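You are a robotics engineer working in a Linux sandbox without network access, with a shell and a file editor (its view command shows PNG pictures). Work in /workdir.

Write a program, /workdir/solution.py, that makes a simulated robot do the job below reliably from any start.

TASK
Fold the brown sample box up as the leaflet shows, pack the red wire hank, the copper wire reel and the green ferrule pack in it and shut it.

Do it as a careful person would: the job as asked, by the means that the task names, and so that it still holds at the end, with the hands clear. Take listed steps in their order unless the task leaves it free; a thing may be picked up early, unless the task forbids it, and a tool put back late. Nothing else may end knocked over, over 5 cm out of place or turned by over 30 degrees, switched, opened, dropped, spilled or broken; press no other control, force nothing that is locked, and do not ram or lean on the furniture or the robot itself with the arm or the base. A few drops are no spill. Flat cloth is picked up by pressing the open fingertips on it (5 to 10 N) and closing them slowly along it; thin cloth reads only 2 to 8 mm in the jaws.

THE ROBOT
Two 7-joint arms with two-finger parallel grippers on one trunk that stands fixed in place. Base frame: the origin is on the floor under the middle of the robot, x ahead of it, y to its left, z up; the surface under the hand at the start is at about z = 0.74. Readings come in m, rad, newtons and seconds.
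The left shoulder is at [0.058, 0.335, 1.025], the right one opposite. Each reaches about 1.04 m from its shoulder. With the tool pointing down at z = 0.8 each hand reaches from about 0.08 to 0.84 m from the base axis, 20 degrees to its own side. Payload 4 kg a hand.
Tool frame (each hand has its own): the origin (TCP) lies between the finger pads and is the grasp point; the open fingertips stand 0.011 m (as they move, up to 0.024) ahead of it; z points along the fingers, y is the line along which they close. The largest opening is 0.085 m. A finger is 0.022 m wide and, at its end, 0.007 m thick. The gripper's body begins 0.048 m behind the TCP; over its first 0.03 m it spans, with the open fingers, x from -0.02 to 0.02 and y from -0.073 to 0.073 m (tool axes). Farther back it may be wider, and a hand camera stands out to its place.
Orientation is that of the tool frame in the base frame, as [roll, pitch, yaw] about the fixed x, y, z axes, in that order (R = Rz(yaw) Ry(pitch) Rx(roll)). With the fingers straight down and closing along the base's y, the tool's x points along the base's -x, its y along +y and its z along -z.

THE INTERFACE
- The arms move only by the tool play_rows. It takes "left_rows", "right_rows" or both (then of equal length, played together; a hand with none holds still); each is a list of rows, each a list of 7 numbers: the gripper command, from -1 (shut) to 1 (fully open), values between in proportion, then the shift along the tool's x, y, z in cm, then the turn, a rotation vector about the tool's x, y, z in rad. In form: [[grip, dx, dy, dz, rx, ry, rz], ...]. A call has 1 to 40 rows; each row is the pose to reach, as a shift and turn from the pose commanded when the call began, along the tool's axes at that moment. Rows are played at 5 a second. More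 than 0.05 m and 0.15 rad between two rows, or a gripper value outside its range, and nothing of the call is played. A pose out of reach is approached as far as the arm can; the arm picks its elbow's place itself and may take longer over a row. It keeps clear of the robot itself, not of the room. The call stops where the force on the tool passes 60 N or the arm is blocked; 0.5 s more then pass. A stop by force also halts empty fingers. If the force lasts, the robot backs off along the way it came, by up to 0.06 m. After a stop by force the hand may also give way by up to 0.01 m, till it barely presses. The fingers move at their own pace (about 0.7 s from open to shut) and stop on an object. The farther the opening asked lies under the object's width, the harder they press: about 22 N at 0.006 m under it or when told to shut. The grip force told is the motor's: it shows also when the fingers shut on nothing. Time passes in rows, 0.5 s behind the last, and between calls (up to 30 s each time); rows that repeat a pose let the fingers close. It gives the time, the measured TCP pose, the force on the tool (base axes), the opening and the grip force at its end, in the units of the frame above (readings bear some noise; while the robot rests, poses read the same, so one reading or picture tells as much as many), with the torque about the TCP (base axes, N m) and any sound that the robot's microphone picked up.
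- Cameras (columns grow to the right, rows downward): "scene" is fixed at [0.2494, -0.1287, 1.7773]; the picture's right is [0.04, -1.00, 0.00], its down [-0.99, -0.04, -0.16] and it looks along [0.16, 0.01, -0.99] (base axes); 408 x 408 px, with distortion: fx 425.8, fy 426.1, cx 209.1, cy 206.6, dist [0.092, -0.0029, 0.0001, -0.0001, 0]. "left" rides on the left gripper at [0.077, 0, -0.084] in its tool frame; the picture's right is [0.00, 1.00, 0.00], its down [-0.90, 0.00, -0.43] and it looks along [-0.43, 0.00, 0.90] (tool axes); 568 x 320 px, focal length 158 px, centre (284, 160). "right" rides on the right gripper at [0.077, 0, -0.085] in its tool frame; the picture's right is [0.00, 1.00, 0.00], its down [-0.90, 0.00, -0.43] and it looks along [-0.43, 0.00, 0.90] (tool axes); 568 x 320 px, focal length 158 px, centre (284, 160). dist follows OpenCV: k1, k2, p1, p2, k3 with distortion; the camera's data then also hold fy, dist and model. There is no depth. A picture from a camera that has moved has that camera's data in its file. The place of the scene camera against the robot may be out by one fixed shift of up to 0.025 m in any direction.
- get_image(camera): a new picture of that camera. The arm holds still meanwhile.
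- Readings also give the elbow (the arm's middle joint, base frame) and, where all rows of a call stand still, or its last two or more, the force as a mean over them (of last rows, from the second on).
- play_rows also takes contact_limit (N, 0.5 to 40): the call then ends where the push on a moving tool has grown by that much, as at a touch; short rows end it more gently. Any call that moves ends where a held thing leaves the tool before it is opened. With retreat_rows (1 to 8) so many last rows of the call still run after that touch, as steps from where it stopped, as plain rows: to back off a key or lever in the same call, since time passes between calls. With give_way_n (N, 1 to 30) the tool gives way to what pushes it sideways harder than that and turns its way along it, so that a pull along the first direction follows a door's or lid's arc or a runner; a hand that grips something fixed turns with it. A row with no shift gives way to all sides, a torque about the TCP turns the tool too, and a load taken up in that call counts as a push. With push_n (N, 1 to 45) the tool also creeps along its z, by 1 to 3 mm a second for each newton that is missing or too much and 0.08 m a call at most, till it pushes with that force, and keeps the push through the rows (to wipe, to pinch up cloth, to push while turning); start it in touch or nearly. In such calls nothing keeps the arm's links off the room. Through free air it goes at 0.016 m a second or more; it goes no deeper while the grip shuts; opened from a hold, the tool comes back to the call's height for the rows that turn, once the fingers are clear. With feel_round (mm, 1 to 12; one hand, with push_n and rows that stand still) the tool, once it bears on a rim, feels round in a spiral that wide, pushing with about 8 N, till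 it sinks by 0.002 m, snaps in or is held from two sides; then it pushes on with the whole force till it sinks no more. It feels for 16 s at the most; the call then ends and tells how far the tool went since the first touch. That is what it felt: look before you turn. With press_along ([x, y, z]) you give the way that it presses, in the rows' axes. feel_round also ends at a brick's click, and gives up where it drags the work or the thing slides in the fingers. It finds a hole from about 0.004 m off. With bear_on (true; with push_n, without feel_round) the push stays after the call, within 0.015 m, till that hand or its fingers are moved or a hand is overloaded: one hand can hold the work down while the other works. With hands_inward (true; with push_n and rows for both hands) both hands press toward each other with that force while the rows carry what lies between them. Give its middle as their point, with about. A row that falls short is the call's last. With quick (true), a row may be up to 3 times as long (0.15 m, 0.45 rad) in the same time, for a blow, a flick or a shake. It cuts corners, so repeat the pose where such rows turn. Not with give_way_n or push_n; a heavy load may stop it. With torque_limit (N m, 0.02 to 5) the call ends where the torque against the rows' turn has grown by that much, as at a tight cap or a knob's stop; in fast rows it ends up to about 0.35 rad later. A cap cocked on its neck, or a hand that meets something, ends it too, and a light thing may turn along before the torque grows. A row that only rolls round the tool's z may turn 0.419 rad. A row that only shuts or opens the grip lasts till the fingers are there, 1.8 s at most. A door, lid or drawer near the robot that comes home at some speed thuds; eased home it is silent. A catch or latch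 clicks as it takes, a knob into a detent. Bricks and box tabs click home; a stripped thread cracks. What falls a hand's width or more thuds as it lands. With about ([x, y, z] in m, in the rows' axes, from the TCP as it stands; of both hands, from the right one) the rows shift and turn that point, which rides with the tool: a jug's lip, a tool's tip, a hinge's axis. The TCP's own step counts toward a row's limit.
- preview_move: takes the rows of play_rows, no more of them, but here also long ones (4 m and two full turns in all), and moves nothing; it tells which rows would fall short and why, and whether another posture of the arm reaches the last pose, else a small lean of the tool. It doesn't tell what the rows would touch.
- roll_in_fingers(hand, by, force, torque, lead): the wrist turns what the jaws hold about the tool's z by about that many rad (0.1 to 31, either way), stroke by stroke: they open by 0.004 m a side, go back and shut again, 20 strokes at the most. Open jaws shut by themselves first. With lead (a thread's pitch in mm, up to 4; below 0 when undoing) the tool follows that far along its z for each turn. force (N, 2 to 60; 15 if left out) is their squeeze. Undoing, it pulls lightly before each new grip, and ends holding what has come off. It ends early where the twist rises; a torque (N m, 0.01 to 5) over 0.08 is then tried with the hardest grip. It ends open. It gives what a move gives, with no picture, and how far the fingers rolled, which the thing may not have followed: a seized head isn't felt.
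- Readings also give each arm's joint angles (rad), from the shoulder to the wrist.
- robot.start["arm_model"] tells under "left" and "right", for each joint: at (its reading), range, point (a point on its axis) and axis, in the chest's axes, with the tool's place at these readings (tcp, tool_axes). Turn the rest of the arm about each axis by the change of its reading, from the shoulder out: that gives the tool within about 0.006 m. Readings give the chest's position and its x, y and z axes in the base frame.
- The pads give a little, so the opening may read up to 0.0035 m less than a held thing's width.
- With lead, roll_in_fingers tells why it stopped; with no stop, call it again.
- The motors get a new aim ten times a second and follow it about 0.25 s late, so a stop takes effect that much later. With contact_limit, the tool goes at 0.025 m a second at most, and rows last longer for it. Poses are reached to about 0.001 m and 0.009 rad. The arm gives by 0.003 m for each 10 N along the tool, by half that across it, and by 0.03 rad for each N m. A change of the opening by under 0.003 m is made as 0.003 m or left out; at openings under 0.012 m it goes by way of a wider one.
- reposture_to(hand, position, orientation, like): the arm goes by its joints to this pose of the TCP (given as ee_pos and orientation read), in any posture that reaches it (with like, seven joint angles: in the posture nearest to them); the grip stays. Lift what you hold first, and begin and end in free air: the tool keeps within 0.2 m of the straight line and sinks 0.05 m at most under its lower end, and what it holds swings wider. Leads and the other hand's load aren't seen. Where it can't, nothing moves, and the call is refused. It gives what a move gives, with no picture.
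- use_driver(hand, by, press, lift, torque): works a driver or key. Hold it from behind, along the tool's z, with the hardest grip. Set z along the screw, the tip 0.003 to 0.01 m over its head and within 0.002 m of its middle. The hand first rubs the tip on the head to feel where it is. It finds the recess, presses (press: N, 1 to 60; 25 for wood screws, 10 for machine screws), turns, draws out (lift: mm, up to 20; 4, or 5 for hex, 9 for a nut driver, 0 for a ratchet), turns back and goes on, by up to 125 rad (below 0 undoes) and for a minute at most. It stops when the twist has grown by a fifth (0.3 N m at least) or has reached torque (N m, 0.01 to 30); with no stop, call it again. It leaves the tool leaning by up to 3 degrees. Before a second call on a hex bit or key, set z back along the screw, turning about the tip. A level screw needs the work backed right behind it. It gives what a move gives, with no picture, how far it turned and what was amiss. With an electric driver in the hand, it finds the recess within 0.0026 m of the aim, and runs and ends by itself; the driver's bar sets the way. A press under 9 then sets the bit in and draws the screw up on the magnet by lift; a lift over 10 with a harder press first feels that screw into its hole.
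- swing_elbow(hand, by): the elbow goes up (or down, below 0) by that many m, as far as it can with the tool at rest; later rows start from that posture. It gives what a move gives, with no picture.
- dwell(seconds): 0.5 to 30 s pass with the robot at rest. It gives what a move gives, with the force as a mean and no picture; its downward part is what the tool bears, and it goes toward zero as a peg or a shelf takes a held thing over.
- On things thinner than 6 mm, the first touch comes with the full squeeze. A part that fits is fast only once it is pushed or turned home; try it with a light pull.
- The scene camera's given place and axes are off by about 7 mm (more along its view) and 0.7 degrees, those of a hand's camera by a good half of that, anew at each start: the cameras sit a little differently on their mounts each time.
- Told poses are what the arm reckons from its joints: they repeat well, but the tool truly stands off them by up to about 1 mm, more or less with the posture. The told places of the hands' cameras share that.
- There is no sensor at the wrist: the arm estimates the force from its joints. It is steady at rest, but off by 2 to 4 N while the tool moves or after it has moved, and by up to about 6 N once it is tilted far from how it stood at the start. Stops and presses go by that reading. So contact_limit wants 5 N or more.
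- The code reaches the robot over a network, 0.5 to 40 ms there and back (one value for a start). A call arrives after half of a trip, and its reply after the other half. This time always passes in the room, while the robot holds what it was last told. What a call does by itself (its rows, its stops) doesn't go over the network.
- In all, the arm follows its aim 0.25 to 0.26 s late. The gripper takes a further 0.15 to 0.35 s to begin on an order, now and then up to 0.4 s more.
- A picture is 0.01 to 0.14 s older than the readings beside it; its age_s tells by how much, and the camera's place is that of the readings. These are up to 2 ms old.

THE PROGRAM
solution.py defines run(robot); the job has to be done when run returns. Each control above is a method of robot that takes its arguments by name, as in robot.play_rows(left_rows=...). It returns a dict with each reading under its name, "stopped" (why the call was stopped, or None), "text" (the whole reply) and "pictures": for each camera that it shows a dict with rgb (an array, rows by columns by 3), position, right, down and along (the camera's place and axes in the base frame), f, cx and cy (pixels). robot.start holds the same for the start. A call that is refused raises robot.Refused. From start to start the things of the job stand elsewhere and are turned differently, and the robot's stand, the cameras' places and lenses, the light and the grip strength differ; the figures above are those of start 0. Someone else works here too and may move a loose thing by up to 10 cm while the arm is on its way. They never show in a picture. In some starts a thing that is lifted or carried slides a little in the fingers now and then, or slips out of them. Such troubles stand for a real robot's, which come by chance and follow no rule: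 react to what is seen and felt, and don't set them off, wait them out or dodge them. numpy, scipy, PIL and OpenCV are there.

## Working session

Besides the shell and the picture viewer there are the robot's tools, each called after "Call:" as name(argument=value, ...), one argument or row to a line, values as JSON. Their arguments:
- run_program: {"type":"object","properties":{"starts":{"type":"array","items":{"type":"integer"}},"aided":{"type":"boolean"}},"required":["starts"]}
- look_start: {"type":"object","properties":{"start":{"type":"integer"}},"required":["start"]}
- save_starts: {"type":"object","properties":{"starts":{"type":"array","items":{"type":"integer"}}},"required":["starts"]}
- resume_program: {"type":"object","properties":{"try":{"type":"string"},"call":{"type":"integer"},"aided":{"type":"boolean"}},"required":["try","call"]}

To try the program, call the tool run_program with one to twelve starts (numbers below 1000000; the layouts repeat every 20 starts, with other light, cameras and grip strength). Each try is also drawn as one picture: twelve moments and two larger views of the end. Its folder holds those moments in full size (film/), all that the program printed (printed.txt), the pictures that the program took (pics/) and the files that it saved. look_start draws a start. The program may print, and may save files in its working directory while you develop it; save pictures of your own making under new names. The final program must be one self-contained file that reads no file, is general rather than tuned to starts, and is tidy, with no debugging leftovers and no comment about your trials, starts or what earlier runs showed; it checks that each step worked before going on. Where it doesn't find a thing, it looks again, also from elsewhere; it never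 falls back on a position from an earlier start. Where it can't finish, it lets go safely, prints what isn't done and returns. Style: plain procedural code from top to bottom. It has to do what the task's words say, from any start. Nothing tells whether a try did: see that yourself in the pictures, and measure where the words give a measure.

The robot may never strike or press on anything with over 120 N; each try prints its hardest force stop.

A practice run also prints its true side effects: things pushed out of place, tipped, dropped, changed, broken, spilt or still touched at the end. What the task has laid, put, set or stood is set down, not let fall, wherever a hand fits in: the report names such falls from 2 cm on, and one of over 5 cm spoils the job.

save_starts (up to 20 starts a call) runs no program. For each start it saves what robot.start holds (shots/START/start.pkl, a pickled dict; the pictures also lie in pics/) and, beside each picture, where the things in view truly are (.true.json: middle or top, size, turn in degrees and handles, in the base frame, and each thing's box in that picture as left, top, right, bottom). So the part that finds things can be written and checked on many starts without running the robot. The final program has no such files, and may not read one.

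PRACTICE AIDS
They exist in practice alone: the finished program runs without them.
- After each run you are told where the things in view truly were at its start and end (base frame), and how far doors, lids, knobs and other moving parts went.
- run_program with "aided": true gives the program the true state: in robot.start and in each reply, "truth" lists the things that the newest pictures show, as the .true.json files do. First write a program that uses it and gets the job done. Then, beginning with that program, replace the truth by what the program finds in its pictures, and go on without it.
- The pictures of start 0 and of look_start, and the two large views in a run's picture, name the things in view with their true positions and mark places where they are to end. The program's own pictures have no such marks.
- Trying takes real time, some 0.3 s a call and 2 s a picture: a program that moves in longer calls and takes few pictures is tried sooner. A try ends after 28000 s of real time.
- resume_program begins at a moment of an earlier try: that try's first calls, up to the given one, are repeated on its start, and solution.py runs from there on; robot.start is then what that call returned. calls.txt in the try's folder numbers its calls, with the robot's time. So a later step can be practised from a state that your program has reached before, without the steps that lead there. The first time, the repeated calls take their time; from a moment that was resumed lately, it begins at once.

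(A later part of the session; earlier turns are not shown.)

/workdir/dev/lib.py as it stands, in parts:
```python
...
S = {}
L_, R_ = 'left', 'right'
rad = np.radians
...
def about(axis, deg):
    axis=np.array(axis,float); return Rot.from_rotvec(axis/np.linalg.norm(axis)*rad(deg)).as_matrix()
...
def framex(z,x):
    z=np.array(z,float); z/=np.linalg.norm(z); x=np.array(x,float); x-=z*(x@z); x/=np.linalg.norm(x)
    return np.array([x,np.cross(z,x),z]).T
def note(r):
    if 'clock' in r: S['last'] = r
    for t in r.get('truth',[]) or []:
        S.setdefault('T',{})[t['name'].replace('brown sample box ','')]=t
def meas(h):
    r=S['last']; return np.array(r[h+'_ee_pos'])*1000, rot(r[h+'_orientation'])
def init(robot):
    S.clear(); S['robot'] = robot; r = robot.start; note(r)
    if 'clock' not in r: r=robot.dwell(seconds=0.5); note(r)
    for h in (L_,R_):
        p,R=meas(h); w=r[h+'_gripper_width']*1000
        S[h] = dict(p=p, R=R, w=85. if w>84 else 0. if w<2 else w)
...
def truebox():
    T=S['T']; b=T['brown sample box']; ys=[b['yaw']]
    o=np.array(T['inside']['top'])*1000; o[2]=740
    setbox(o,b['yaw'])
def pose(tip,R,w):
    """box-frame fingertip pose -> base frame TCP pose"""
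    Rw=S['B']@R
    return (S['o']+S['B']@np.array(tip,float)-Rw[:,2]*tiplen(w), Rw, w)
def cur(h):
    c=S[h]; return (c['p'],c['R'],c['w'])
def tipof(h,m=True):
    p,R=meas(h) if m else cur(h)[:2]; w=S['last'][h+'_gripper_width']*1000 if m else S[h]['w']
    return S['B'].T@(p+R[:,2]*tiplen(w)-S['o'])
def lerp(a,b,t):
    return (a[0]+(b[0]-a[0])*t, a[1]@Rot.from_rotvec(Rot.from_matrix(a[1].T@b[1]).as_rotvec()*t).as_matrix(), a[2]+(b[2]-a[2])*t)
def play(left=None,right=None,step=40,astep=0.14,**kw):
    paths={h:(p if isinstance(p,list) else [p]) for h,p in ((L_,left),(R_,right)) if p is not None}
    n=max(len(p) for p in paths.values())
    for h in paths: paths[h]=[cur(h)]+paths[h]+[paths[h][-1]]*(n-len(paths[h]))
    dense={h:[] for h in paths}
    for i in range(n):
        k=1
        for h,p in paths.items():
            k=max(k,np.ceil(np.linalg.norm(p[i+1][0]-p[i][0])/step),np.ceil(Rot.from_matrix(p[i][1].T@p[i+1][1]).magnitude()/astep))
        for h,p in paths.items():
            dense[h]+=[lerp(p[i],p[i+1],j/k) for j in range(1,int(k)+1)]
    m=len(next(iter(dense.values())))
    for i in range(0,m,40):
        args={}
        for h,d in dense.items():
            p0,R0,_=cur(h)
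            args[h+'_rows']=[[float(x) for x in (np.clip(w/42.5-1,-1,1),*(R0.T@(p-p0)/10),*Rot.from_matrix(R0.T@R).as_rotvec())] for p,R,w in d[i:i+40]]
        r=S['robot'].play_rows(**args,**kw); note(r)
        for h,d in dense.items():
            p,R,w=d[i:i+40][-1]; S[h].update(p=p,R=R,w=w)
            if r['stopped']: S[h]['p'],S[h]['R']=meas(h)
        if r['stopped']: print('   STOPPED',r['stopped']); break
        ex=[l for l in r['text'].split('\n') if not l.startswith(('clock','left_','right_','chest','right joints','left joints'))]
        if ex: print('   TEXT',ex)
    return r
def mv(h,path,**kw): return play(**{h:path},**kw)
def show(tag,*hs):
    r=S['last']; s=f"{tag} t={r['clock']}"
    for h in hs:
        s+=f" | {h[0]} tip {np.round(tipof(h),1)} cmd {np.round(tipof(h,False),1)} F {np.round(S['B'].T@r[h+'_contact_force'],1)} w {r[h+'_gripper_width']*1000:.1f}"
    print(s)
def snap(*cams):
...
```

```bash
cd /workdir; python3 - <<'E'
s=open('dev/lib.py').read()
s=s.replace('''def lerp(a,b,t):
    return (a[0]+(b[0]-a[0])*t, a[1]@Rot.from_rotvec(Rot.from_matrix(a[1].T@b[1]).as_rotvec()*t).as_matrix(), a[2]+(b[2]-a[2])*t)
''','''MID={L_:-30.,R_:30.}
D0=np.diag([1.,-1,-1])
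def split(h,R):
    ax=np.cross([0,0,-1.],R[:,2]); s=np.linalg.norm(ax)
    sw=ax/s*np.arctan2(s,-R[2,2]) if s>1e-9 else np.zeros(3)
    x=Rot.from_rotvec(-sw).apply(R[:,0])
    phi=(np.degrees(np.arctan2(x[1],x[0]))-MID[h]+180)%360-180+MID[h]
    return sw,phi
def lerp(h,a,b,t):
    (s0,f0),(s1,f1)=split(h,a[1]),split(h,b[1])
    R=Rot.from_rotvec(s0+(s1-s0)*t).as_matrix()@about([0,0,1],f0+(f1-f0)*t)@D0
    return (a[0]+(b[0]-a[0])*t, R, a[2]+(b[2]-a[2])*t)
def turn(h,a,b):
    (s0,f0),(s1,f1)=split(h,a[1]),split(h,b[1])
    return np.hypot(np.linalg.norm(s1-s0),rad(f1-f0))*1.0+0.3*min(np.linalg.norm(s1-s0),abs(rad(f1-f0)))
''')
s=s.replace("Rot.from_matrix(p[i][1].T@p[i+1][1]).magnitude()/astep","turn(h,p[i],p[i+1])/astep")
s=s.replace("lerp(p[i],p[i+1],j/k)","lerp(h,p[i],p[i+1],j/k)")
a=s.index("    m=len(next(iter(dense"); b=s.index("def mv(")
s=s[:a]+'''    m=len(next(iter(dense.values()))); i=0
    while i<m:
        n=min(40,m-i)
        for h,d in dense.items():
            tot=np.cumsum([turn(h,x,y) for x,y in zip([cur(h)]+d[i:i+n],d[i:i+n])]); n=min(n,max(1,int((tot<2.6).sum())))
        args={}
        for h,d in dense.items():
            p0,R0,_=cur(h)
            args[h+'_rows']=[[float(x) for x in (np.clip(w/42.5-1,-1,1),*(R0.T@(p-p0)/10),*Rot.from_matrix(R0.T@R).as_rotvec())] for p,R,w in d[i:i+n]]
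        r=S['robot'].play_rows(**args,**kw); note(r)
        ex=[l for l in r['text'].split('\\n') if not l.startswith(('clock','left_','right_','chest','right joints','left joints'))]
        if ex: print('   TEXT',ex)
        bad=r['stopped'] or any('short' in l or 'out of reach' in l for l in ex)
        for h,d in dense.items():
            p,R,w=d[i+n-1]; S[h].update(p=p,R=R,w=w)
            if bad or 'push_n' in kw: S[h]['p'],S[h]['R']=meas(h)
        if r['stopped']: print('   STOPPED',r['stopped']); break
        if bad: break
        i+=n
    return r
'''+s[b:]
open('dev/lib.py','w').write(s)
E
cat > dev/e1.py <<'E'
def run(robot):
    init(robot); truebox()
    DOWN=[0,0,-1]
    Rh=framex([0,np.sin(rad(30)),-np.cos(rad(30))],[-1,0,0])
    Rr=framex(DOWN,[0,-1,0])
    play(pose([20,-60,150],Rh,0),pose([150,30,150],Rr,0))
    play(pose([20,-60,20],Rh,0),pose([150,30,15],Rr,0)); show('above',L_,R_)
    r=mv(L_,pose([20,-60,-5],Rh,0),step=2,contact_limit=8); show('touch',L_); print(r['text'])
    mv(L_,[cur(L_)]*3); show('stay',L_)
    t=tipof(L_); mv(L_,[pose(t+[0,0,-4],Rh,0)]*3); show('press',L_)
    r=mv(R_,pose([150,30,-5],Rr,0),step=2,contact_limit=6); show('touch',R_,L_)
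    mv(R_,[cur(R_)]*3); show('stay',R_)
    t=tipof(R_); z=t[2]+1
    for u in (150,145,143,142,141,140):
        mv(R_,[pose([u,30,z],Rr,0)]*3); show('push',R_,L_)
    snap('left','right')
    for a in (5,10,20,30,45,60,75,90):
        mv(R_,[pose([81.5+7.5+51.5*np.cos(rad(a)),30,z+51.5*np.sin(rad(min(a,40)))],Rr,0)]*2,step=3); show(f'a{a}',R_,L_); snap('left')
    mv(R_,pose([150,30,40],Rr,0),step=10); snap('left','scene')
E
cat dev/lib.py dev/e1.py > solution.py
```

```text
(no output)
```

Call:
run_program(
  starts=[10],
  aided=true,
)

```text
start 10: the program ran to its end; ended at 37 s after 35 calls; force stops 0; side effects: sample box is still touched; picture: runs/004_start10/film.png
truly, at the start (base frame, m): brown sample box middle [0.491, -0.127, 0.741], turned 171.0 degrees; red wire hank middle [0.448, 0.239, 0.749], turned -142.0 degrees; brown sample box inside top [0.491, -0.129, 0.743], turned 171.0 degrees; copper wire reel middle [0.295, 0.158, 0.75], turned 99.0 degrees; green ferrule pack middle [0.304, 0.043, 0.75], turned -4.0 degrees; brown sample box inner wall middle [0.519, 0.043, 0.741], turned to -0.0 degrees (shut 90.0, open 0.0); brown sample box wall top middle [0.514, 0.014, 0.741], turned to -0.0 degrees (shut 90.0, open 0.0); brown sample box back wall middle [0.473, -0.239, 0.741], turned to -0.0 degrees (shut 90.0, open 0.0); brown sample box front wall middle [0.509, -0.015, 0.741], turned to -0.0 degrees (shut 90.0, open 0.0); brown sample box left back ear middle [0.58, -0.255, 0.741], turned to 0.0 degrees (shut 90.0, open 0.0); brown sample box left side middle [0.598, -0.144, 0.741], turned to -0.0 degrees (shut 90.0, open 0.0); brown sample box right front ear middle [0.402, 0.001, 0.741], turned to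 -0.0 degrees (shut 90.0, open 0.0); leaflet middle [0.759, -0.175, 0.873], turned -89.0 degrees; brown sample box right back ear middle [0.367, -0.221, 0.741], turned to 0.0 degrees (shut 90.0, open 0.0); brown sample box right side middle [0.384, -0.11, 0.741], turned to -0.0 degrees (shut 90.0, open 0.0); brown sample box left front ear middle [0.616, -0.033, 0.741], turned to -0.0 degrees (shut 90.0, open 0.0)
truly, at the end (base frame, m): brown sample box middle [0.491, -0.127, 0.741], turned 171.0 degrees; red wire hank middle [0.448, 0.239, 0.749], turned -142.0 degrees; brown sample box inside top [0.491, -0.129, 0.743], turned 171.0 degrees; copper wire reel middle [0.295, 0.158, 0.75], turned 99.0 degrees; green ferrule pack middle [0.304, 0.043, 0.75], turned -4.0 degrees; brown sample box front wall middle [0.509, -0.015, 0.741], turned to 0.0 degrees (shut 90.0, open 0.0); brown sample box wall top middle [0.514, 0.014, 0.742], turned to -0.0 degrees (shut 90.0, open 0.0); brown sample box right side middle [0.384, -0.11, 0.741], turned to 0.0 degrees (shut 90.0, open 0.0); brown sample box right front ear middle [0.402, 0.001, 0.742], turned to 0.0 degrees (shut 90.0, open 0.0); brown sample box inner wall middle [0.519, 0.043, 0.742], turned to -0.0 degrees (shut 90.0, open 0.0); brown sample box right back ear middle [0.367, -0.221, 0.742], turned to 0.0 degrees (shut 90.0, open 0.0); brown sample box left front ear middle [0.616, -0.033, 0.741], turned to 0.0 degrees (shut 90.0, open 0.0); brown sample box left side middle [0.598, -0.144, 0.741], turned to 0.0 degrees (shut 90.0, open 0.0); brown sample box back wall middle [0.473, -0.239, 0.741], turned to 0.0 degrees (shut 90.0, open 0.0); brown sample box right lid wing middle [0.359, -0.333, 0.741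], turned to 0.0 degrees (shut 90.0, open 0.0); brown sample box left back ear middle [0.58, -0.255, 0.741], turned to 0.0 degrees (shut 90.0, open 0.0)
truly, parts that move: brown sample box inner wall turns from 90 (shut) to 0 (open) degrees: -0 at the start, -0 to -0 on the way, -0 at the end; brown sample box wall top turns from 90 (shut) to 0 (open) degrees: -0 at the start, -0 to -0 on the way, -0 at the end; brown sample box back wall turns from 90 (shut) to 0 (open) degrees: -0 at the start, -0 to -0 on the way, 0 at the end; brown sample box front wall turns from 90 (shut) to 0 (open) degrees: -0 at the start, -0 to -0 on the way, 0 at the end; brown sample box left back ear turns from 90 (shut) to 0 (open) degrees: 0 at the start, 0 to 0 on the way, 0 at the end; brown sample box left side turns from 90 (shut) to 0 (open) degrees: -0 at the start, -0 to -0 on the way, 0 at the end; brown sample box right front ear turns from 90 (shut) to 0 (open) degrees: -0 at the start, -0 to -0 on the way, 0 at the end; brown sample box right back ear turns from 90 (shut) to 0 (open) degrees: 0 at the start, 0 to 0 on the way, 0 at the end
.7   0.8] cmd [145.   30.    0.6] F [ 0.6 -1.4  0.7] w 0.0 | l tip [ 19.5 -60.3   4.5] cmd [ 19.4 -59.9   0.5] F [ 3.6 -0.2  2.8] w 0.0
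push t=19.3 | r tip [142.9  30.7   1. ] cmd [143.   30.    0.6] F [ 0.1  0.  -0.2] w 0.0 | l tip [ 19.5 -60.3   4.5] cmd [ 19.4 -59.9   0.5] F [ 3.7 -0.2  2.9] w 0.0
push t=20.4 | r tip [142.   30.2   0.8] cmd [142.   30.    0.6] F [ 0.3 -0.4 -0.5] w 0.0 | l tip [ 19.5 -60.3   4.5] cmd [ 19.4 -59.9   0.5] F [ 3.6 -0.2  2.9] w 0.0
push t=21.6 | r tip [140.7  30.5   1.3] cmd [141.   30.    0.6] F [ 0.2 -0.6  0.9] w 0.0 | l tip [ 19.5 -60.3   4.5] cmd [ 19.4 -59.9   0.5] F [ 3.7 -0.   2.9] w 0.0
push t=22.7 | r tip [140.7  30.5   1.3] cmd [140.   30.    0.6] F [ 0.2 -0.7  1. ] w 0.0 | l tip [ 19.5 -60.3   4.5] cmd [ 19.4 -59.9   0.5] F [ 3.6 -0.2  3. ] w 0.0
       {} (array([0., 0., 3.]), 171.0)
a5 t=23.9 | r tip [140.2  30.3   4.7] cmd [140.3  30.    5.1] F [ 1.5  0.2 -0.2] w 0.0 | l tip [ 19.5 -60.3   4.5] cmd [ 19.4 -59.9   0.5] F [ 3.6 -0.2  3. ] w 0.0
       {} (array([0., 0., 3.]), 171.0)
a10 t=25.2 | r tip [140.   30.5   9.1] cmd [139.7  30.    9.5] F [-0.3  0.5 -1.6] w 0.0 | l tip [ 19.5 -60.3   4.5] cmd [ 19.4 -59.9   0.5] F [ 3.5 -0.1  2.9] w 0.0
       {} (array([0., 0., 3.]), 171.0)
a20 t=26.6 | r tip [137.1  30.5  17.8] cmd [137.4  30.   18.2] F [ 1.6 -0.  -1. ] w 0.0 | l tip [ 19.5 -60.3   4.5] cmd [ 19.4 -59.9   0.5] F [ 3.8 -0.1  2.8] w 0.0
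       {} (array([0., 0., 3.]), 171.0)
a30 t=27.9 | r tip [134.2  30.4  26.2] cmd [133.6  30.   26.3] F [ 1.6  1.4 -0.5] w 0.0 | l tip [ 19.5 -60.3   4.5] cmd [ 19.4 -59.9   0.5] F [ 3.6 -0.   3. ] w 0.0
       {} (array([0., 0., 3.]), 171.0)
a45 t=29.5 | r tip [125.2  30.9  34. ] cmd [125.4  30.   33.7] F [ 0.9  1.2 -0.3] w 0.0 | l tip [ 19.5 -60.3   4.5] cmd [ 19.4 -59.9   0.5] F [ 3.6 -0.1  2.9] w 0.0
       {} (array([0., 0., 3.]), 171.0)
a60 t=31.1 | r tip [114.9  30.4  33.1] cmd [114.8  30.   33.7] F [ 1.3  1.2 -0.8] w 0.0 | l tip [ 19.5 -60.3   4.5] cmd [ 19.4 -59.9   0.5] F [ 3.7 -0.1  2.9] w 0.0
       {} (array([0., 0., 3.]), 171.0)
a75 t=32.8 | r tip [102.6  30.5  33.4] cmd [102.3  30.   33.7] F [ 2.  -0.3 -0.2] w 0.0 | l tip [ 19.5 -60.3   4.5] cmd [ 19.4 -59.9   0.5] F [ 3.6 -0.1  2.9] w 0.0
       {} (array([0., 0., 3.]), 171.0)
a90 t=34.6 | r tip [89.6 30.6 33.8] cmd [89.  30.  33.7] F [1.4 0.2 0.1] w 0.0 | l tip [ 19.5 -60.3   4.5] cmd [ 19.4 -59.9   0.5] F [ 3.6 -0.1  3. ] w 0.0
       {} (array([0., 0., 3.]), 171.0)
       {} (array([0., 0., 3.]), 171.0)
```

```bash
cd /workdir; head -c 7000 $(ls -d runs/* | tail -1)/printed.txt
```

```text
above t=7.0 | l tip [ 20.3 -59.4  19.7] cmd [ 20. -60.  20.] F [3.5 0.2 1.5] w 0.0 | r tip [150.1  30.3  15.2] cmd [150.  30.  15.] F [0.4 1.5 0.6] w 0.0
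   TEXT ["stopped in row 12 (left hand): the force on the tool changed by as much as was asked; the commanded pose now lies on the row's line, as far along as the tool got"]
   STOPPED stopped in row 12 (left hand): the force on the tool changed by as much as was asked; the commanded pose now lies on the row's line, as far along as the tool got
touch t=10.0 | l tip [ 19.4 -59.9   4.5] cmd [ 19.4 -59.9   4.5] F [ 4.5 -0.8  3.4] w 0.0
clock: 10.0
left_ee_pos: [0.483, -0.0548, 0.7655]
left_orientation: [2.618, -0.002, -0.153]
left_contact_force: [-4.3, 1.5, 3.4]
left_torque: [-0.1, -0.46, 0.45]
left_gripper_width: 0.0
left_grasp_force: 20.3
left_joint angles: [0.293, 0.913, -0.298, 1.651, -0.569, 0.501, 0.185]
left_elbow: [0.379, 0.2399, 1.284]
right_ee_pos: [0.3383, -0.1349, 0.7792]
right_orientation: [3.141, 0.005, 1.414]
right_contact_force: [-0.2, -1.3, 0.0]
right_torque: [0.09, 0.04, -0.02]
right_gripper_width: 0.0
right_grasp_force: 20.2
right_joint angles: [0.393, 0.59, -0.295, 2.19, 0.421, 0.419, 0.384]
right_elbow: [0.277, -0.2461, 1.376]
left joints allow a turn about the tool's z of: [4.189, -3.665]
chest position: [0.0002, -0.0001, 1.0248]
chest axes: [[1.0, 0.0, 0.0], [0.0, 1.0, 0.0], [0.0, 0.0, 1.0]]
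stopped in row 12 (left hand): the force on the tool changed by as much as was asked; the commanded pose now lies on the row's line, as far along as the tool got
stay t=11.1 | l tip [ 19.4 -59.9   4.5] cmd [ 19.4 -59.9   4.5] F [ 4.4 -0.7  3.3] w 0.0
press t=12.2 | l tip [ 19.5 -60.1   3.9] cmd [ 19.4 -59.9   0.5] F [ 5.  -1.5  9.3] w 0.0
   TEXT ["stopped in row 10 (right hand): the force on the tool changed by as much as was asked; the commanded pose now lies on the row's line, as far along as the tool got"]
   STOPPED stopped in row 10 (right hand): the force on the tool changed by as much as was asked; the commanded pose now lies on the row's line, as far along as the tool got
touch t=14.8 | r tip [149.8  29.6  -0.4] cmd [149.8  29.6  -0.4] F [ 0.2 -0.5  0.7] w 0.0 | l tip [ 19.5 -60.3   4.5] cmd [ 19.4 -59.9   0.5] F [ 3.7 -0.1  3. ] w 0.0
stay t=15.9 | r tip [149.8  29.6  -0.4] cmd [149.8  29.6  -0.4] F [ 0.3 -0.4  0.1] w 0.0
push t=17.1 | r tip [149.8  29.7   0.7] cmd [150.   30.    0.6] F [ 0.7  1.5 -0.3] w 0.0 | l tip [ 19.5 -60.3   4.5] cmd [ 19.4 -59.9   0.5] F [ 3.7 -0.1  2.9] w 0.0
push t=18.2 | r tip [144.6  30.7   0.8] cmd [145.   30.    0.6] F [ 0.6 -1.4  0.7] w 0.0 | l tip [ 19.5 -60.3   4.5] cmd [ 19.4 -59.9   0.5] F [ 3.6 -0.2  2.8] w 0.0
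push t=19.3 | r tip [142.9  30.7   1. ] cmd [143.   30.    0.6] F [ 0.1  0.  -0.2] w 0.0 | l tip [ 19.5 -60.3   4.5] cmd [ 19.4 -59.9   0.5] F [ 3.7 -0.2  2.9] w 0.0
push t=20.4 | r tip [142.   30.2   0.8] cmd [142.   30.    0.6] F [ 0.3 -0.4 -0.5] w 0.0 | l tip [ 19.5 -60.3   4.5] cmd [ 19.4 -59.9   0.5] F [ 3.6 -0.2  2.9] w 0.0
push t=21.6 | r tip [140.7  30.5   1.3] cmd [141.   30.    0.6] F [ 0.2 -0.6  0.9] w 0.0 | l tip [ 19.5 -60.3   4.5] cmd [ 19.4 -59.9   0.5] F [ 3.7 -0.   2.9] w 0.0
push t=22.7 | r tip [140.7  30.5   1.3] cmd [140.   30.    0.6] F [ 0.2 -0.7  1. ] w 0.0 | l tip [ 19.5 -60.3   4.5] cmd [ 19.4 -59.9   0.5] F [ 3.6 -0.2  3. ] w 0.0
       {} (array([0., 0., 3.]), 171.0)
a5 t=23.9 | r tip [140.2  30.3   4.7] cmd [140.3  30.    5.1] F [ 1.5  0.2 -0.2] w 0.0 | l tip [ 19.5 -60.3   4.5] cmd [ 19.4 -59.9   0.5] F [ 3.6 -0.2  3. ] w 0.0
       {} (array([0., 0., 3.]), 171.0)
a10 t=25.2 | r tip [140.   30.5   9.1] cmd [139.7  30.    9.5] F [-0.3  0.5 -1.6] w 0.0 | l tip [ 19.5 -60.3   4.5] cmd [ 19.4 -59.9   0.5] F [ 3.5 -0.1  2.9] w 0.0
       {} (array([0., 0., 3.]), 171.0)
a20 t=26.6 | r tip [137.1  30.5  17.8] cmd [137.4  30.   18.2] F [ 1.6 -0.  -1. ] w 0.0 | l tip [ 19.5 -60.3   4.5] cmd [ 19.4 -59.9   0.5] F [ 3.8 -0.1  2.8] w 0.0
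       {} (array([0., 0., 3.]), 171.0)
a30 t=27.9 | r tip [134.2  30.4  26.2] cmd [133.6  30.   26.3] F [ 1.6  1.4 -0.5] w 0.0 | l tip [ 19.5 -60.3   4.5] cmd [ 19.4 -59.9   0.5] F [ 3.6 -0.   3. ] w 0.0
       {} (array([0., 0., 3.]), 171.0)
a45 t=29.5 | r tip [125.2  30.9  34. ] cmd [125.4  30.   33.7] F [ 0.9  1.2 -0.3] w 0.0 | l tip [ 19.5 -60.3   4.5] cmd [ 19.4 -59.9   0.5] F [ 3.6 -0.1  2.9] w 0.0
       {} (array([0., 0., 3.]), 171.0)
a60 t=31.1 | r tip [114.9  30.4  33.1] cmd [114.8  30.   33.7] F [ 1.3  1.2 -0.8] w 0.0 | l tip [ 19.5 -60.3   4.5] cmd [ 19.4 -59.9   0.5] F [ 3.7 -0.1  2.9] w 0.0
       {} (array([0., 0., 3.]), 171.0)
a75 t=32.8 | r tip [102.6  30.5  33.4] cmd [102.3  30.   33.7] F [ 2.  -0.3 -0.2] w 0.0 | l tip [ 19.5 -60.3   4.5] cmd [ 19.4 -59.9   0.5] F [ 3.6 -0.1  2.9] w 0.0
       {} (array([0., 0., 3.]), 171.0)
a90 t=34.6 | r tip [89.6 30.6 33.8] cmd [89.  30.  33.7] F [1.4 0.2 0.1] w 0.0 | l tip [ 19.5 -60.3   4.5] cmd [ 19.4 -59.9   0.5] F [ 3.6 -0.1  3. ] w 0.0
       {} (array([0., 0., 3.]), 171.0)
       {} (array([0., 0., 3.]), 171.0)
```

```bash
cd /workdir; cat >> dev/lib.py <<'E'
def print(*a):
    with open('log.txt','a') as f: f.write(' '.join(str(x) for x in a)+'\n')
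np.set_printoptions(suppress=True,linewidth=200)
E
sed -i "s/        if ex: print('   TEXT',ex)/        if ex: print('   TEXT',[e[:150] for e in ex])/; s/        if r\['stopped'\]: print('   STOPPED',r\['stopped'\]); break/        if r['stopped']: break/" dev/lib.py
cat > lg <<'E'
#!/bin/bash
d=$(ls -d /workdir/runs/* | tail -${1:-1} | head -1); echo $d; find $d -name log.txt | xargs cat
E
chmod +x lg
cat > dev/e1.py <<'E'
def run(robot):
    init(robot); truebox()
    DOWN=[0,0,-1]
    Rh=framex([0,np.sin(rad(30)),-np.cos(rad(30))],[-1,0,0])
    Rr=framex(DOWN,[0,-1,0])
    play(pose([20,-60,150],Rh,0),pose([150,30,150],Rr,0))
    play(pose([20,-60,8],Rh,0),pose([150,30,5],Rr,0)); show('above',L_,R_)
    r=mv(L_,[cur(L_)]*8,push_n=25,bear_on=True); show('bear',L_)
    r=mv(R_,pose([150,30,-5],Rr,0),step=2,contact_limit=6); show('touch',R_,L_)
    t=tipof(R_); z=t[2]+0.3
    for u in (145,142,141,140,139,138,137):
        mv(R_,[pose([u,30,z],Rr,0)]*3); show('push',R_,L_)
    snap('left','right')
    for a in (5,10,20,30,45,60,75,90):
        mv(R_,[pose([81.5+5.5+50*np.cos(rad(a)),30,z+50*np.sin(rad(min(a,40)))],Rr,0)]*2,step=3); show(f'a{a}',R_); snap('left')
    mv(R_,pose([150,30,40],Rr,0),step=10); snap('left','scene')
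E
cat dev/lib.py dev/e1.py > solution.py
```

```text
(no output)
```

Call:
run_program(
  starts=[10],
  aided=true,
)

```text
start 10: the program ran to its end; ended at 32 s after 33 calls; force stops 0; side effects: sample box is still touched; picture: runs/005_start10/film.png
truly, at the start (base frame, m): brown sample box middle [0.491, -0.127, 0.741], turned 171.0 degrees; red wire hank middle [0.448, 0.239, 0.749], turned -142.0 degrees; brown sample box inside top [0.491, -0.129, 0.743], turned 171.0 degrees; copper wire reel middle [0.295, 0.158, 0.75], turned 99.0 degrees; green ferrule pack middle [0.304, 0.043, 0.75], turned -4.0 degrees; brown sample box inner wall middle [0.519, 0.043, 0.741], turned to -0.0 degrees (shut 90.0, open 0.0); brown sample box wall top middle [0.514, 0.014, 0.741], turned to -0.0 degrees (shut 90.0, open 0.0); brown sample box back wall middle [0.473, -0.239, 0.741], turned to -0.0 degrees (shut 90.0, open 0.0); brown sample box front wall middle [0.509, -0.015, 0.741], turned to -0.0 degrees (shut 90.0, open 0.0); brown sample box left back ear middle [0.58, -0.255, 0.741], turned to 0.0 degrees (shut 90.0, open 0.0); brown sample box left side middle [0.598, -0.144, 0.741], turned to -0.0 degrees (shut 90.0, open 0.0); brown sample box right front ear middle [0.402, 0.001, 0.741], turned to -0.0 degrees (shut 90.0, open 0.0); leaflet middle [0.759, -0.175, 0.873], turned -89.0 degrees; brown sample box right back ear middle [0.367, -0.221, 0.741], turned to 0.0 degrees (shut 90.0, open 0.0); brown sample box right side middle [0.384, -0.11, 0.741], turned to -0.0 degrees (shut 90.0, open 0.0); brown sample box left front ear middle [0.616, -0.033, 0.741], turned to -0.0 degrees (shut 90.0, open 0.0)
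truly, at the end (base frame, m): brown sample box middle [0.494, -0.134, 0.741], turned 171.0 degrees; red wire hank middle [0.448, 0.239, 0.749], turned -142.0 degrees; brown sample box inside top [0.494, -0.135, 0.743], turned 171.0 degrees; copper wire reel middle [0.295, 0.158, 0.75], turned 99.0 degrees; green ferrule pack middle [0.304, 0.043, 0.75], turned -4.0 degrees; brown sample box front wall middle [0.511, -0.022, 0.741], turned to 0.0 degrees (shut 90.0, open 0.0); brown sample box wall top middle [0.516, 0.008, 0.742], turned to -0.0 degrees (shut 90.0, open 0.0); brown sample box right side middle [0.387, -0.117, 0.742], turned to 0.6 degrees (shut 90.0, open 0.0); brown sample box right front ear middle [0.404, -0.006, 0.742], turned to 0.0 degrees (shut 90.0, open 0.0); brown sample box inner wall middle [0.52, 0.037, 0.742], turned to -0.0 degrees (shut 90.0, open 0.0); brown sample box right back ear middle [0.37, -0.228, 0.742], turned to 0.0 degrees (shut 90.0, open 0.0); brown sample box left front ear middle [0.618, -0.039, 0.742], turned to 0.0 degrees (shut 90.0, open 0.0); brown sample box left side middle [0.601, -0.15, 0.742], turned to 0.1 degrees (shut 90.0, open 0.0); brown sample box back wall middle [0.476, -0.246, 0.741], turned to 0.0 degrees (shut 90.0, open 0.0); brown sample box right lid wing middle [0.363, -0.341, 0.742], turned to 0.0 degrees (shut 90.0, open 0.0); brown sample box left back ear middle [0.583, -0.262, 0.742], turned to 0.0 degrees (shut 90.0, open 0.0)
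truly, parts that move: brown sample box inner wall turns from 90 (shut) to 0 (open) degrees: -0 at the start, -0 to -0 on the way, -0 at the end; brown sample box wall top turns from 90 (shut) to 0 (open) degrees: -0 at the start, -0 to -0 on the way, -0 at the end; brown sample box back wall turns from 90 (shut) to 0 (open) degrees: -0 at the start, -0 to -0 on the way, 0 at the end; brown sample box front wall turns from 90 (shut) to 0 (open) degrees: -0 at the start, -0 to -0 on the way, 0 at the end; brown sample box left back ear turns from 90 (shut) to 0 (open) degrees: 0 at the start, 0 to 0 on the way, 0 at the end; brown sample box left side turns from 90 (shut) to 0 (open) degrees: -0 at the start, -0 to 0.1 on the way, 0.1 at the end; brown sample box right front ear turns from 90 (shut) to 0 (open) degrees: -0 at the start, -0 to -0 on the way, 0 at the end; brown sample box right back ear turns from 90 (shut) to 0 (open) degrees: 0 at the start, 0 to 0 on the way, 0 at the end
```

```bash
cd /workdir; ./lg
```

```text
/workdir/runs/005_start10
above t=7.0 | l tip [ 20.1 -59.8   8.4] cmd [ 20. -60.   8.] F [3.5 0.4 1.3] w 0.0 | r tip [150.1  30.2   4.4] cmd [150.  30.   5.] F [-0.   1.4  0.3] w 0.0
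bear t=9.2 | l tip [ 16.5 -52.9   3.1] cmd [ 16.5 -52.9   3.1] F [ 7.4 -8.1 23.7] w 0.0
   TEXT ["stopped in row 5 (right hand): the force on the tool changed by as much as was asked; the commanded pose now lies on the row's line, as far along as t"]
touch t=10.6 | r tip [150.5  30.3  -0.5] cmd [150.5  30.3  -0.5] F [-0.1 -1.   1.3] w 0.0 | l tip [ 16.5 -52.8   3.1] cmd [ 16.5 -52.9   3.1] F [ 7.3 -8.  23.7] w 0.0
push t=11.7 | r tip [145.2  29.6  -0. ] cmd [145.   30.   -0.2] F [1.1 0.7 0.1] w 0.0 | l tip [ 16.5 -52.7   3.1] cmd [ 16.5 -52.9   3.1] F [ 7.2 -7.9 23.7] w 0.0
push t=12.9 | r tip [141.7  29.7   0.1] cmd [142.   30.   -0.2] F [2.2 1.4 1.6] w 0.0 | l tip [ 16.5 -52.6   3.1] cmd [ 16.5 -52.9   3.1] F [ 7.1 -7.8 23.6] w 0.0
push t=14.0 | r tip [140.8  30.2   0.4] cmd [141.   30.   -0.2] F [1.7 0.7 1.1] w 0.0 | l tip [ 16.5 -52.6   3.1] cmd [ 16.5 -52.9   3.1] F [ 7.1 -7.7 23.7] w 0.0
push t=15.1 | r tip [139.2  30.2   0.3] cmd [140.   30.   -0.2] F [ 0.6 -0.   0. ] w 0.0 | l tip [ 16.4 -52.5   3.1] cmd [ 16.5 -52.9   3.1] F [ 7.1 -7.5 23.4] w 0.0
push t=16.3 | r tip [138.9  29.5   0.2] cmd [139.   30.   -0.2] F [ 0.9  0.  -0.4] w 0.0 | l tip [ 16.3 -52.4   3.1] cmd [ 16.5 -52.9   3.1] F [ 7.  -7.4 23.4] w 0.0
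push t=17.4 | r tip [138.5  29.7  -0.4] cmd [138.   30.   -0.2] F [2.5 0.2 0.9] w 0.0 | l tip [ 16.4 -52.4   2.8] cmd [ 16.5 -52.9   3.1] F [ 6.8 -7.2 23.4] w 0.0
push t=18.5 | r tip [137.5  30.2  -0.4] cmd [137.   30.   -0.2] F [3.5 1.3 2.1] w 0.0 | l tip [ 16.1 -52.    2.8] cmd [ 16.5 -52.9   3.1] F [ 6.2 -6.7 23.3] w 0.0
       {} (array([-3.,  6.,  3.]), 171.0)
a5 t=19.7 | r tip [137.1  30.4   3.3] cmd [136.8  30.    4.1] F [ 5.   0.5 -2.6] w 0.0
       {'right side': 4.2} (array([-3.,  6.,  3.]), 171.0)
a10 t=20.9 | r tip [135.9  29.6   8.9] cmd [136.2  30.    8.5] F [ 0.1 -0.1 -1.2] w 0.0
       {'right side': 0.6} (array([-3.,  6.,  3.]), 171.0)
a20 t=22.2 | r tip [134.   29.3  16.9] cmd [134.   30.   16.9] F [ 1.4  0.6 -0.6] w 0.0
       {'right side': 0.6} (array([-3.,  6.,  3.]), 171.0)
a30 t=23.6 | r tip [129.5  29.4  25.2] cmd [130.3  30.   24.8] F [ 1.7 -0.1 -1.3] w 0.0
       {'right side': 0.6} (array([-3.,  6.,  3.]), 171.0)
a45 t=25.2 | r tip [121.6  30.2  31.9] cmd [122.4  30.   31.9] F [ 0.2  0.1 -1.9] w 0.0
       {'right side': 0.6} (array([-3.,  6.,  3.]), 171.0)
a60 t=26.8 | r tip [111.6  30.   32.1] cmd [112.   30.   31.9] F [ 1.9 -0.3  0. ] w 0.0
       {'right side': 0.6} (array([-3.,  6.,  3.]), 171.0)
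a75 t=28.5 | r tip [99.5 30.1 31.8] cmd [99.9 30.  31.9] F [0.9 0.8 0.5] w 0.0
       {'right side': 0.6} (array([-3.,  6.,  3.]), 171.0)
a90 t=30.3 | r tip [86.6 29.4 32.3] cmd [87.  30.  31.9] F [1.5 0.4 1.1] w 0.0
       {'right side': 0.6} (array([-3.,  6.,  3.]), 171.0)
       {'right side': 0.6} (array([-4.,  5.,  3.]), 171.0)
```

```bash
cd /workdir; cat > dev/e1.py <<'E'
def run(robot):
    init(robot); truebox()
    DOWN=[0,0,-1]
    Rh=framex([0,np.sin(rad(30)),-np.cos(rad(30))],[-1,0,0])
    Rr=framex(DOWN,[0,-1,0])
    play(pose([20,-60,150],Rh,0),pose([150,30,150],Rr,0))
    play(pose([20,-60,8],Rh,0),pose([150,30,5],Rr,0)); show('above',L_,R_)
    r=mv(L_,[cur(L_)]*8,push_n=30,bear_on=True,press_along=list(Rh.T@DOWN)); show('bear',L_)
    r=mv(R_,pose([150,30,-5],Rr,0),step=2,contact_limit=6); show('touch',R_,L_)
    t=tipof(R_); z=t[2]+0.3
    for u in (143,141,140,139,138):
        mv(R_,[pose([u,30,z],Rr,0)]*3); show('push',R_,L_)
    snap('left')
    for a in (3,6,10,20,30,45,60,75,90):
        mv(R_,[pose([81.5+6.5+50*np.cos(rad(a)),30,z+52*np.sin(rad(min(a,40)))],Rr,0)]*2,step=3); show(f'a{a}',R_); snap('left')
    mv(R_,pose([150,30,40],Rr,0),step=10); snap('left','scene')
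E
cat dev/lib.py dev/e1.py > solution.py
```

```text
(no output)
```

Call:
run_program(
  starts=[10],
  aided=true,
)

```text
start 10: the program ran to its end; ended at 32 s after 32 calls; force stops 0; side effects: sample box is still touched; picture: runs/006_start10/film.png
truly, at the start (base frame, m): brown sample box middle [0.491, -0.127, 0.741], turned 171.0 degrees; red wire hank middle [0.448, 0.239, 0.749], turned -142.0 degrees; brown sample box inside top [0.491, -0.129, 0.743], turned 171.0 degrees; copper wire reel middle [0.295, 0.158, 0.75], turned 99.0 degrees; green ferrule pack middle [0.304, 0.043, 0.75], turned -4.0 degrees; brown sample box inner wall middle [0.519, 0.043, 0.741], turned to -0.0 degrees (shut 90.0, open 0.0); brown sample box wall top middle [0.514, 0.014, 0.741], turned to -0.0 degrees (shut 90.0, open 0.0); brown sample box back wall middle [0.473, -0.239, 0.741], turned to -0.0 degrees (shut 90.0, open 0.0); brown sample box front wall middle [0.509, -0.015, 0.741], turned to -0.0 degrees (shut 90.0, open 0.0); brown sample box left back ear middle [0.58, -0.255, 0.741], turned to 0.0 degrees (shut 90.0, open 0.0); brown sample box left side middle [0.598, -0.144, 0.741], turned to -0.0 degrees (shut 90.0, open 0.0); brown sample box right front ear middle [0.402, 0.001, 0.741], turned to -0.0 degrees (shut 90.0, open 0.0); leaflet middle [0.759, -0.175, 0.873], turned -89.0 degrees; brown sample box right back ear middle [0.367, -0.221, 0.741], turned to 0.0 degrees (shut 90.0, open 0.0); brown sample box right side middle [0.384, -0.11, 0.741], turned to -0.0 degrees (shut 90.0, open 0.0); brown sample box left front ear middle [0.616, -0.033, 0.741], turned to -0.0 degrees (shut 90.0, open 0.0)
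truly, at the end (base frame, m): brown sample box middle [0.493, -0.129, 0.741], turned 171.0 degrees; red wire hank middle [0.448, 0.239, 0.749], turned -142.0 degrees; brown sample box inside top [0.492, -0.13, 0.743], turned 171.0 degrees; copper wire reel middle [0.295, 0.158, 0.75], turned 99.0 degrees; green ferrule pack middle [0.304, 0.043, 0.75], turned -4.0 degrees; brown sample box front wall middle [0.51, -0.017, 0.741], turned to 0.0 degrees (shut 90.0, open 0.0); brown sample box wall top middle [0.515, 0.013, 0.742], turned to -0.0 degrees (shut 90.0, open 0.0); brown sample box right side middle [0.386, -0.112, 0.742], turned to 0.8 degrees (shut 90.0, open 0.0); brown sample box right front ear middle [0.404, 0.0, 0.742], turned to 0.0 degrees (shut 90.0, open 0.0); brown sample box inner wall middle [0.52, 0.042, 0.742], turned to -0.0 degrees (shut 90.0, open 0.0); brown sample box right back ear middle [0.368, -0.223, 0.742], turned to 0.0 degrees (shut 90.0, open 0.0); brown sample box left front ear middle [0.617, -0.034, 0.742], turned to 0.0 degrees (shut 90.0, open 0.0); brown sample box left side middle [0.6, -0.145, 0.741], turned to 0.0 degrees (shut 90.0, open 0.0); brown sample box back wall middle [0.475, -0.24, 0.741], turned to 0.0 degrees (shut 90.0, open 0.0); brown sample box right lid wing middle [0.361, -0.335, 0.741], turned to 0.0 degrees (shut 90.0, open 0.0); brown sample box left back ear middle [0.582, -0.257, 0.742], turned to 0.0 degrees (shut 90.0, open 0.0)
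truly, parts that move: brown sample box inner wall turns from 90 (shut) to 0 (open) degrees: -0 at the start, -0 to -0 on the way, -0 at the end; brown sample box wall top turns from 90 (shut) to 0 (open) degrees: -0 at the start, -0 to -0 on the way, -0 at the end; brown sample box back wall turns from 90 (shut) to 0 (open) degrees: -0 at the start, -0 to -0 on the way, 0 at the end; brown sample box front wall turns from 90 (shut) to 0 (open) degrees: -0 at the start, -0 to -0 on the way, 0 at the end; brown sample box left back ear turns from 90 (shut) to 0 (open) degrees: 0 at the start, 0 to 0 on the way, 0 at the end; brown sample box left side turns from 90 (shut) to 0 (open) degrees: -0 at the start, -0 to -0 on the way, 0 at the end; brown sample box right front ear turns from 90 (shut) to 0 (open) degrees: -0 at the start, -0 to -0 on the way, 0 at the end; brown sample box right back ear turns from 90 (shut) to 0 (open) degrees: 0 at the start, 0 to 0 on the way, 0 at the end
```

```bash
cd /workdir; ./lg
```

```text
/workdir/runs/006_start10
above t=7.2 | l tip [ 20.  -59.8   8.9] cmd [ 20. -60.   8.] F [3.9 0.6 1. ] w 0.0 | r tip [150.2  29.9   4.2] cmd [150.  30.   5.] F [-1.   1.5  0.1] w 0.0
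bear t=9.3 | l tip [ 19.7 -60.1   3. ] cmd [ 19.7 -60.1   3. ] F [11.1 -5.1 30.4] w 0.0
   TEXT ["stopped in row 5 (right hand): the force on the tool changed by as much as was asked; the commanded pose now lies on the row's line, as far along as t"]
touch t=10.8 | r tip [150.3  30.4  -0.4] cmd [150.3  30.4  -0.4] F [0.6 0.4 1.6] w 0.0 | l tip [ 19.6 -60.1   3. ] cmd [ 19.7 -60.1   3. ] F [11.1 -5.  30.2] w 0.0
push t=11.9 | r tip [143.1  29.6  -0.1] cmd [143.   30.   -0.1] F [ 0.7  0.6 -0.1] w 0.0 | l tip [ 19.6 -60.    3. ] cmd [ 19.7 -60.1   3. ] F [10.9 -5.  30.2] w 0.0
push t=13.1 | r tip [141.   29.4  -0.3] cmd [141.   30.   -0.1] F [0.7 0.5 1.2] w 0.0 | l tip [ 19.5 -60.    3. ] cmd [ 19.7 -60.1   3. ] F [11.  -4.8 30.1] w 0.0
push t=14.3 | r tip [140.6  29.9  -0. ] cmd [140.   30.   -0.1] F [ 2.2  0.4 -0.9] w 0.0 | l tip [ 19.5 -59.9   3. ] cmd [ 19.7 -60.1   3. ] F [10.7 -4.8 30. ] w 0.0
push t=15.5 | r tip [140.   30.3  -0.1] cmd [139.   30.   -0.1] F [ 3.6  0.3 -0.1] w 0.0 | l tip [ 19.2 -59.8   3. ] cmd [ 19.7 -60.1   3. ] F [10.1 -4.2 29.6] w 0.0
push t=16.6 | r tip [139.6  30.5  -0.1] cmd [138.   30.   -0.1] F [ 4.1 -0.1 -0.2] w 0.0 | l tip [ 19.1 -59.6   2.8] cmd [ 19.7 -60.1   3. ] F [ 9.6 -3.8 29.3] w 0.0
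       {} (array([-1.,  1.,  3.]), 171.0)
a3 t=17.6 | r tip [139.3  30.4   1.5] cmd [137.9  30.    2.6] F [ 4.2  0.1 -2.4] w 0.0
       {'right side': 1.9} (array([-1.,  1.,  3.]), 171.0)
a6 t=18.5 | r tip [137.4  29.3   5.5] cmd [137.7  30.    5.3] F [ 1.2 -0.3 -0.5] w 0.0
       {'right side': 0.8} (array([-1.,  1.,  3.]), 171.0)
a10 t=19.7 | r tip [136.9  29.5   8.9] cmd [137.2  30.    8.9] F [ 2.1  0.2 -1.4] w 0.0
       {'right side': 0.8} (array([-1.,  1.,  3.]), 171.0)
a20 t=21.3 | r tip [134.3  29.9  17.6] cmd [135.   30.   17.7] F [ 1.1 -0.3 -2.1] w 0.0
       {'right side': 0.8} (array([-1.,  1.,  3.]), 171.0)
a30 t=22.8 | r tip [130.9  29.4  25.6] cmd [131.3  30.   25.9] F [ 1.3  0.6 -2.1] w 0.0
       {'right side': 0.8} (array([-1.,  1.,  3.]), 171.0)
a45 t=24.4 | r tip [123.5  29.5  33.2] cmd [123.4  30.   33.3] F [ 0.6 -0.  -1.7] w 0.0
       {'right side': 0.8} (array([-1.,  1.,  3.]), 171.0)
a60 t=26.0 | r tip [112.8  30.1  32.7] cmd [113.   30.   33.3] F [ 0.7  0.7 -0.1] w 0.0
       {'right side': 0.8} (array([-1.,  1.,  3.]), 171.0)
a75 t=27.7 | r tip [100.5  29.1  33. ] cmd [100.9  30.   33.3] F [2.2 1.6 1.8] w 0.0
       {'right side': 0.8} (array([-1.,  1.,  3.]), 171.0)
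a90 t=29.5 | r tip [87.8 29.7 33.7] cmd [88.  30.  33.3] F [1.8 1.3 0.3] w 0.0
       {'right side': 0.8} (array([-1.,  1.,  3.]), 171.0)
       {'right side': 0.8} (array([-1.,  1.,  3.]), 171.0)
```

```bash
cd /workdir; cat >> dev/lib.py <<'E'
def angs(*names):
    t={x['name'].replace('brown sample box ',''):x for x in S['last'].get('truth',[]) or []}
    s=' '.join(f"{n}={t[n]['now']}" if n in t else f'{n}=?' for n in names)
    if 'inside' in t: s+=f" box {np.round(S['B'].T@(np.array(t['inside']['top'])*1000-S['o']))} {t['inside']['yaw']}"
    return s
def fing(pt,R,w,side):
    """pose with the inner tip edge of one finger (side=+1: at tool +y) at pt"""
    return pose(np.array(pt,float)-side*R[:,1]*w/2,R,w)
E
cat > dev/e1.py <<'E'
def run(robot):
    init(robot); truebox()
    DOWN=[0,0,-1]
    Rh=framex([0,np.sin(rad(30)),-np.cos(rad(30))],[-1,0,0])
    Rr=framex(DOWN,[0,-1,0])
    play(pose([20,-60,150],Rh,0),pose([100,30,150],Rr,85))
    play(pose([20,-60,8],Rh,0),pose([100,30,25],Rr,85)); show('above',L_,R_)
    r=mv(L_,[cur(L_)]*8,push_n=35,bear_on=True,press_along=list(Rh.T@DOWN)); show('bear',L_)
    snap('left')
    for lean,push in ((6,3),(6,5),(12,4)):
        Rr=framex([-np.sin(rad(lean)),0,-np.cos(rad(lean))],[0,-1,0]); sd=np.sign(Rr[0,1])
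        mv(R_,fing([142,30,8],Rr,85,sd),step=10)
        r=mv(R_,fing([142,30,-5],Rr,85,sd),step=2,contact_limit=6); show('touch',R_)
        z=(tipof(R_)+sd*Rr[:,1]*42.5)[2]+0.3; print('z',z,lean,push)
        for u in (136,134.5-push/2,134.5-push):
            mv(R_,[fing([u,30,z],Rr,85,sd)]*2); show('push',R_,L_)
        for a in (3,6,10,20,30):
            r=53-push
            mv(R_,[fing([81.5+r*np.cos(rad(a)),30,z+r*np.sin(rad(a))],Rr,85,sd)],step=2); show(f'a{a} '+angs('right side'),R_)
        snap('left')
        mv(R_,fing([142,30,30],Rr,85,sd),step=10); snap('left')
E
cat dev/lib.py dev/e1.py > solution.py
```

```text
(no output)
```

Call:
run_program(
  starts=[10],
  aided=true,
)

```text
start 10: the program ran to its end; ended at 47 s after 44 calls; force stops 0; side effects: sample box is still touched; picture: runs/007_start10/film.png
truly, at the start (base frame, m): brown sample box middle [0.491, -0.127, 0.741], turned 171.0 degrees; red wire hank middle [0.448, 0.239, 0.749], turned -142.0 degrees; brown sample box inside top [0.491, -0.129, 0.743], turned 171.0 degrees; copper wire reel middle [0.295, 0.158, 0.75], turned 99.0 degrees; green ferrule pack middle [0.304, 0.043, 0.75], turned -4.0 degrees; brown sample box inner wall middle [0.519, 0.043, 0.741], turned to -0.0 degrees (shut 90.0, open 0.0); brown sample box wall top middle [0.514, 0.014, 0.741], turned to -0.0 degrees (shut 90.0, open 0.0); brown sample box back wall middle [0.473, -0.239, 0.741], turned to -0.0 degrees (shut 90.0, open 0.0); brown sample box front wall middle [0.509, -0.015, 0.741], turned to -0.0 degrees (shut 90.0, open 0.0); brown sample box left back ear middle [0.58, -0.255, 0.741], turned to 0.0 degrees (shut 90.0, open 0.0); brown sample box left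 side middle [0.598, -0.144, 0.741], turned to -0.0 degrees (shut 90.0, open 0.0); brown sample box right front ear middle [0.402, 0.001, 0.741], turned to -0.0 degrees (shut 90.0, open 0.0); leaflet middle [0.759, -0.175, 0.873], turned -89.0 degrees; brown sample box right back ear middle [0.367, -0.221, 0.741], turned to 0.0 degrees (shut 90.0, open 0.0); brown sample box right side middle [0.384, -0.11, 0.741], turned to -0.0 degrees (shut 90.0, open 0.0); brown sample box left front ear middle [0.616, -0.033, 0.741], turned to -0.0 degrees (shut 90.0, open 0.0)
truly, at the end (base frame, m): brown sample box middle [0.493, -0.129, 0.741], turned 171.0 degrees; red wire hank middle [0.448, 0.239, 0.749], turned -142.0 degrees; brown sample box inside top [0.493, -0.131, 0.743], turned 171.0 degrees; copper wire reel middle [0.295, 0.158, 0.75], turned 99.0 degrees; green ferrule pack middle [0.304, 0.043, 0.75], turned -4.0 degrees; brown sample box front wall middle [0.511, -0.017, 0.742], turned to 0.0 degrees (shut 90.0, open 0.0); brown sample box right side middle [0.386, -0.112, 0.742], turned to 0.6 degrees (shut 90.0, open 0.0); brown sample box wall top middle [0.515, 0.012, 0.742], turned to -0.0 degrees (shut 90.0, open 0.0); brown sample box right back ear middle [0.369, -0.223, 0.742], turned to 0.0 degrees (shut 90.0, open 0.0); brown sample box right front ear middle [0.404, -0.001, 0.742], turned to 0.0 degrees (shut 90.0, open 0.0); brown sample box inner wall middle [0.52, 0.042, 0.742], turned to -0.0 degrees (shut 90.0, open 0.0); brown sample box left front ear middle [0.617, -0.035, 0.742], turned to 0.0 degrees (shut 90.0, open 0.0); brown sample box back wall middle [0.476, -0.241, 0.741], turned to 0.0 degrees (shut 90.0, open 0.0); brown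 sample box left side middle [0.6, -0.146, 0.741], turned to 0.0 degrees (shut 90.0, open 0.0); brown sample box right lid wing middle [0.362, -0.336, 0.741], turned to 0.0 degrees (shut 90.0, open 0.0); brown sample box lid middle [0.459, -0.348, 0.742], turned to -0.0 degrees (shut 90.0, open 0.0)
truly, parts that move: brown sample box inner wall turns from 90 (shut) to 0 (open) degrees: -0 at the start, -0 to -0 on the way, -0 at the end; brown sample box wall top turns from 90 (shut) to 0 (open) degrees: -0 at the start, -0 to -0 on the way, -0 at the end; brown sample box back wall turns from 90 (shut) to 0 (open) degrees: -0 at the start, -0 to -0 on the way, 0 at the end; brown sample box front wall turns from 90 (shut) to 0 (open) degrees: -0 at the start, -0 to -0 on the way, 0 at the end; brown sample box left back ear turns from 90 (shut) to 0 (open) degrees: 0 at the start, 0 to 0 on the way, 0 at the end; brown sample box left side turns from 90 (shut) to 0 (open) degrees: -0 at the start, -0 to -0 on the way, 0 at the end; brown sample box right front ear turns from 90 (shut) to 0 (open) degrees: -0 at the start, -0 to 0.1 on the way, 0 at the end; brown sample box right back ear turns from 90 (shut) to 0 (open) degrees: 0 at the start, 0 to 0 on the way, 0 at the end
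```

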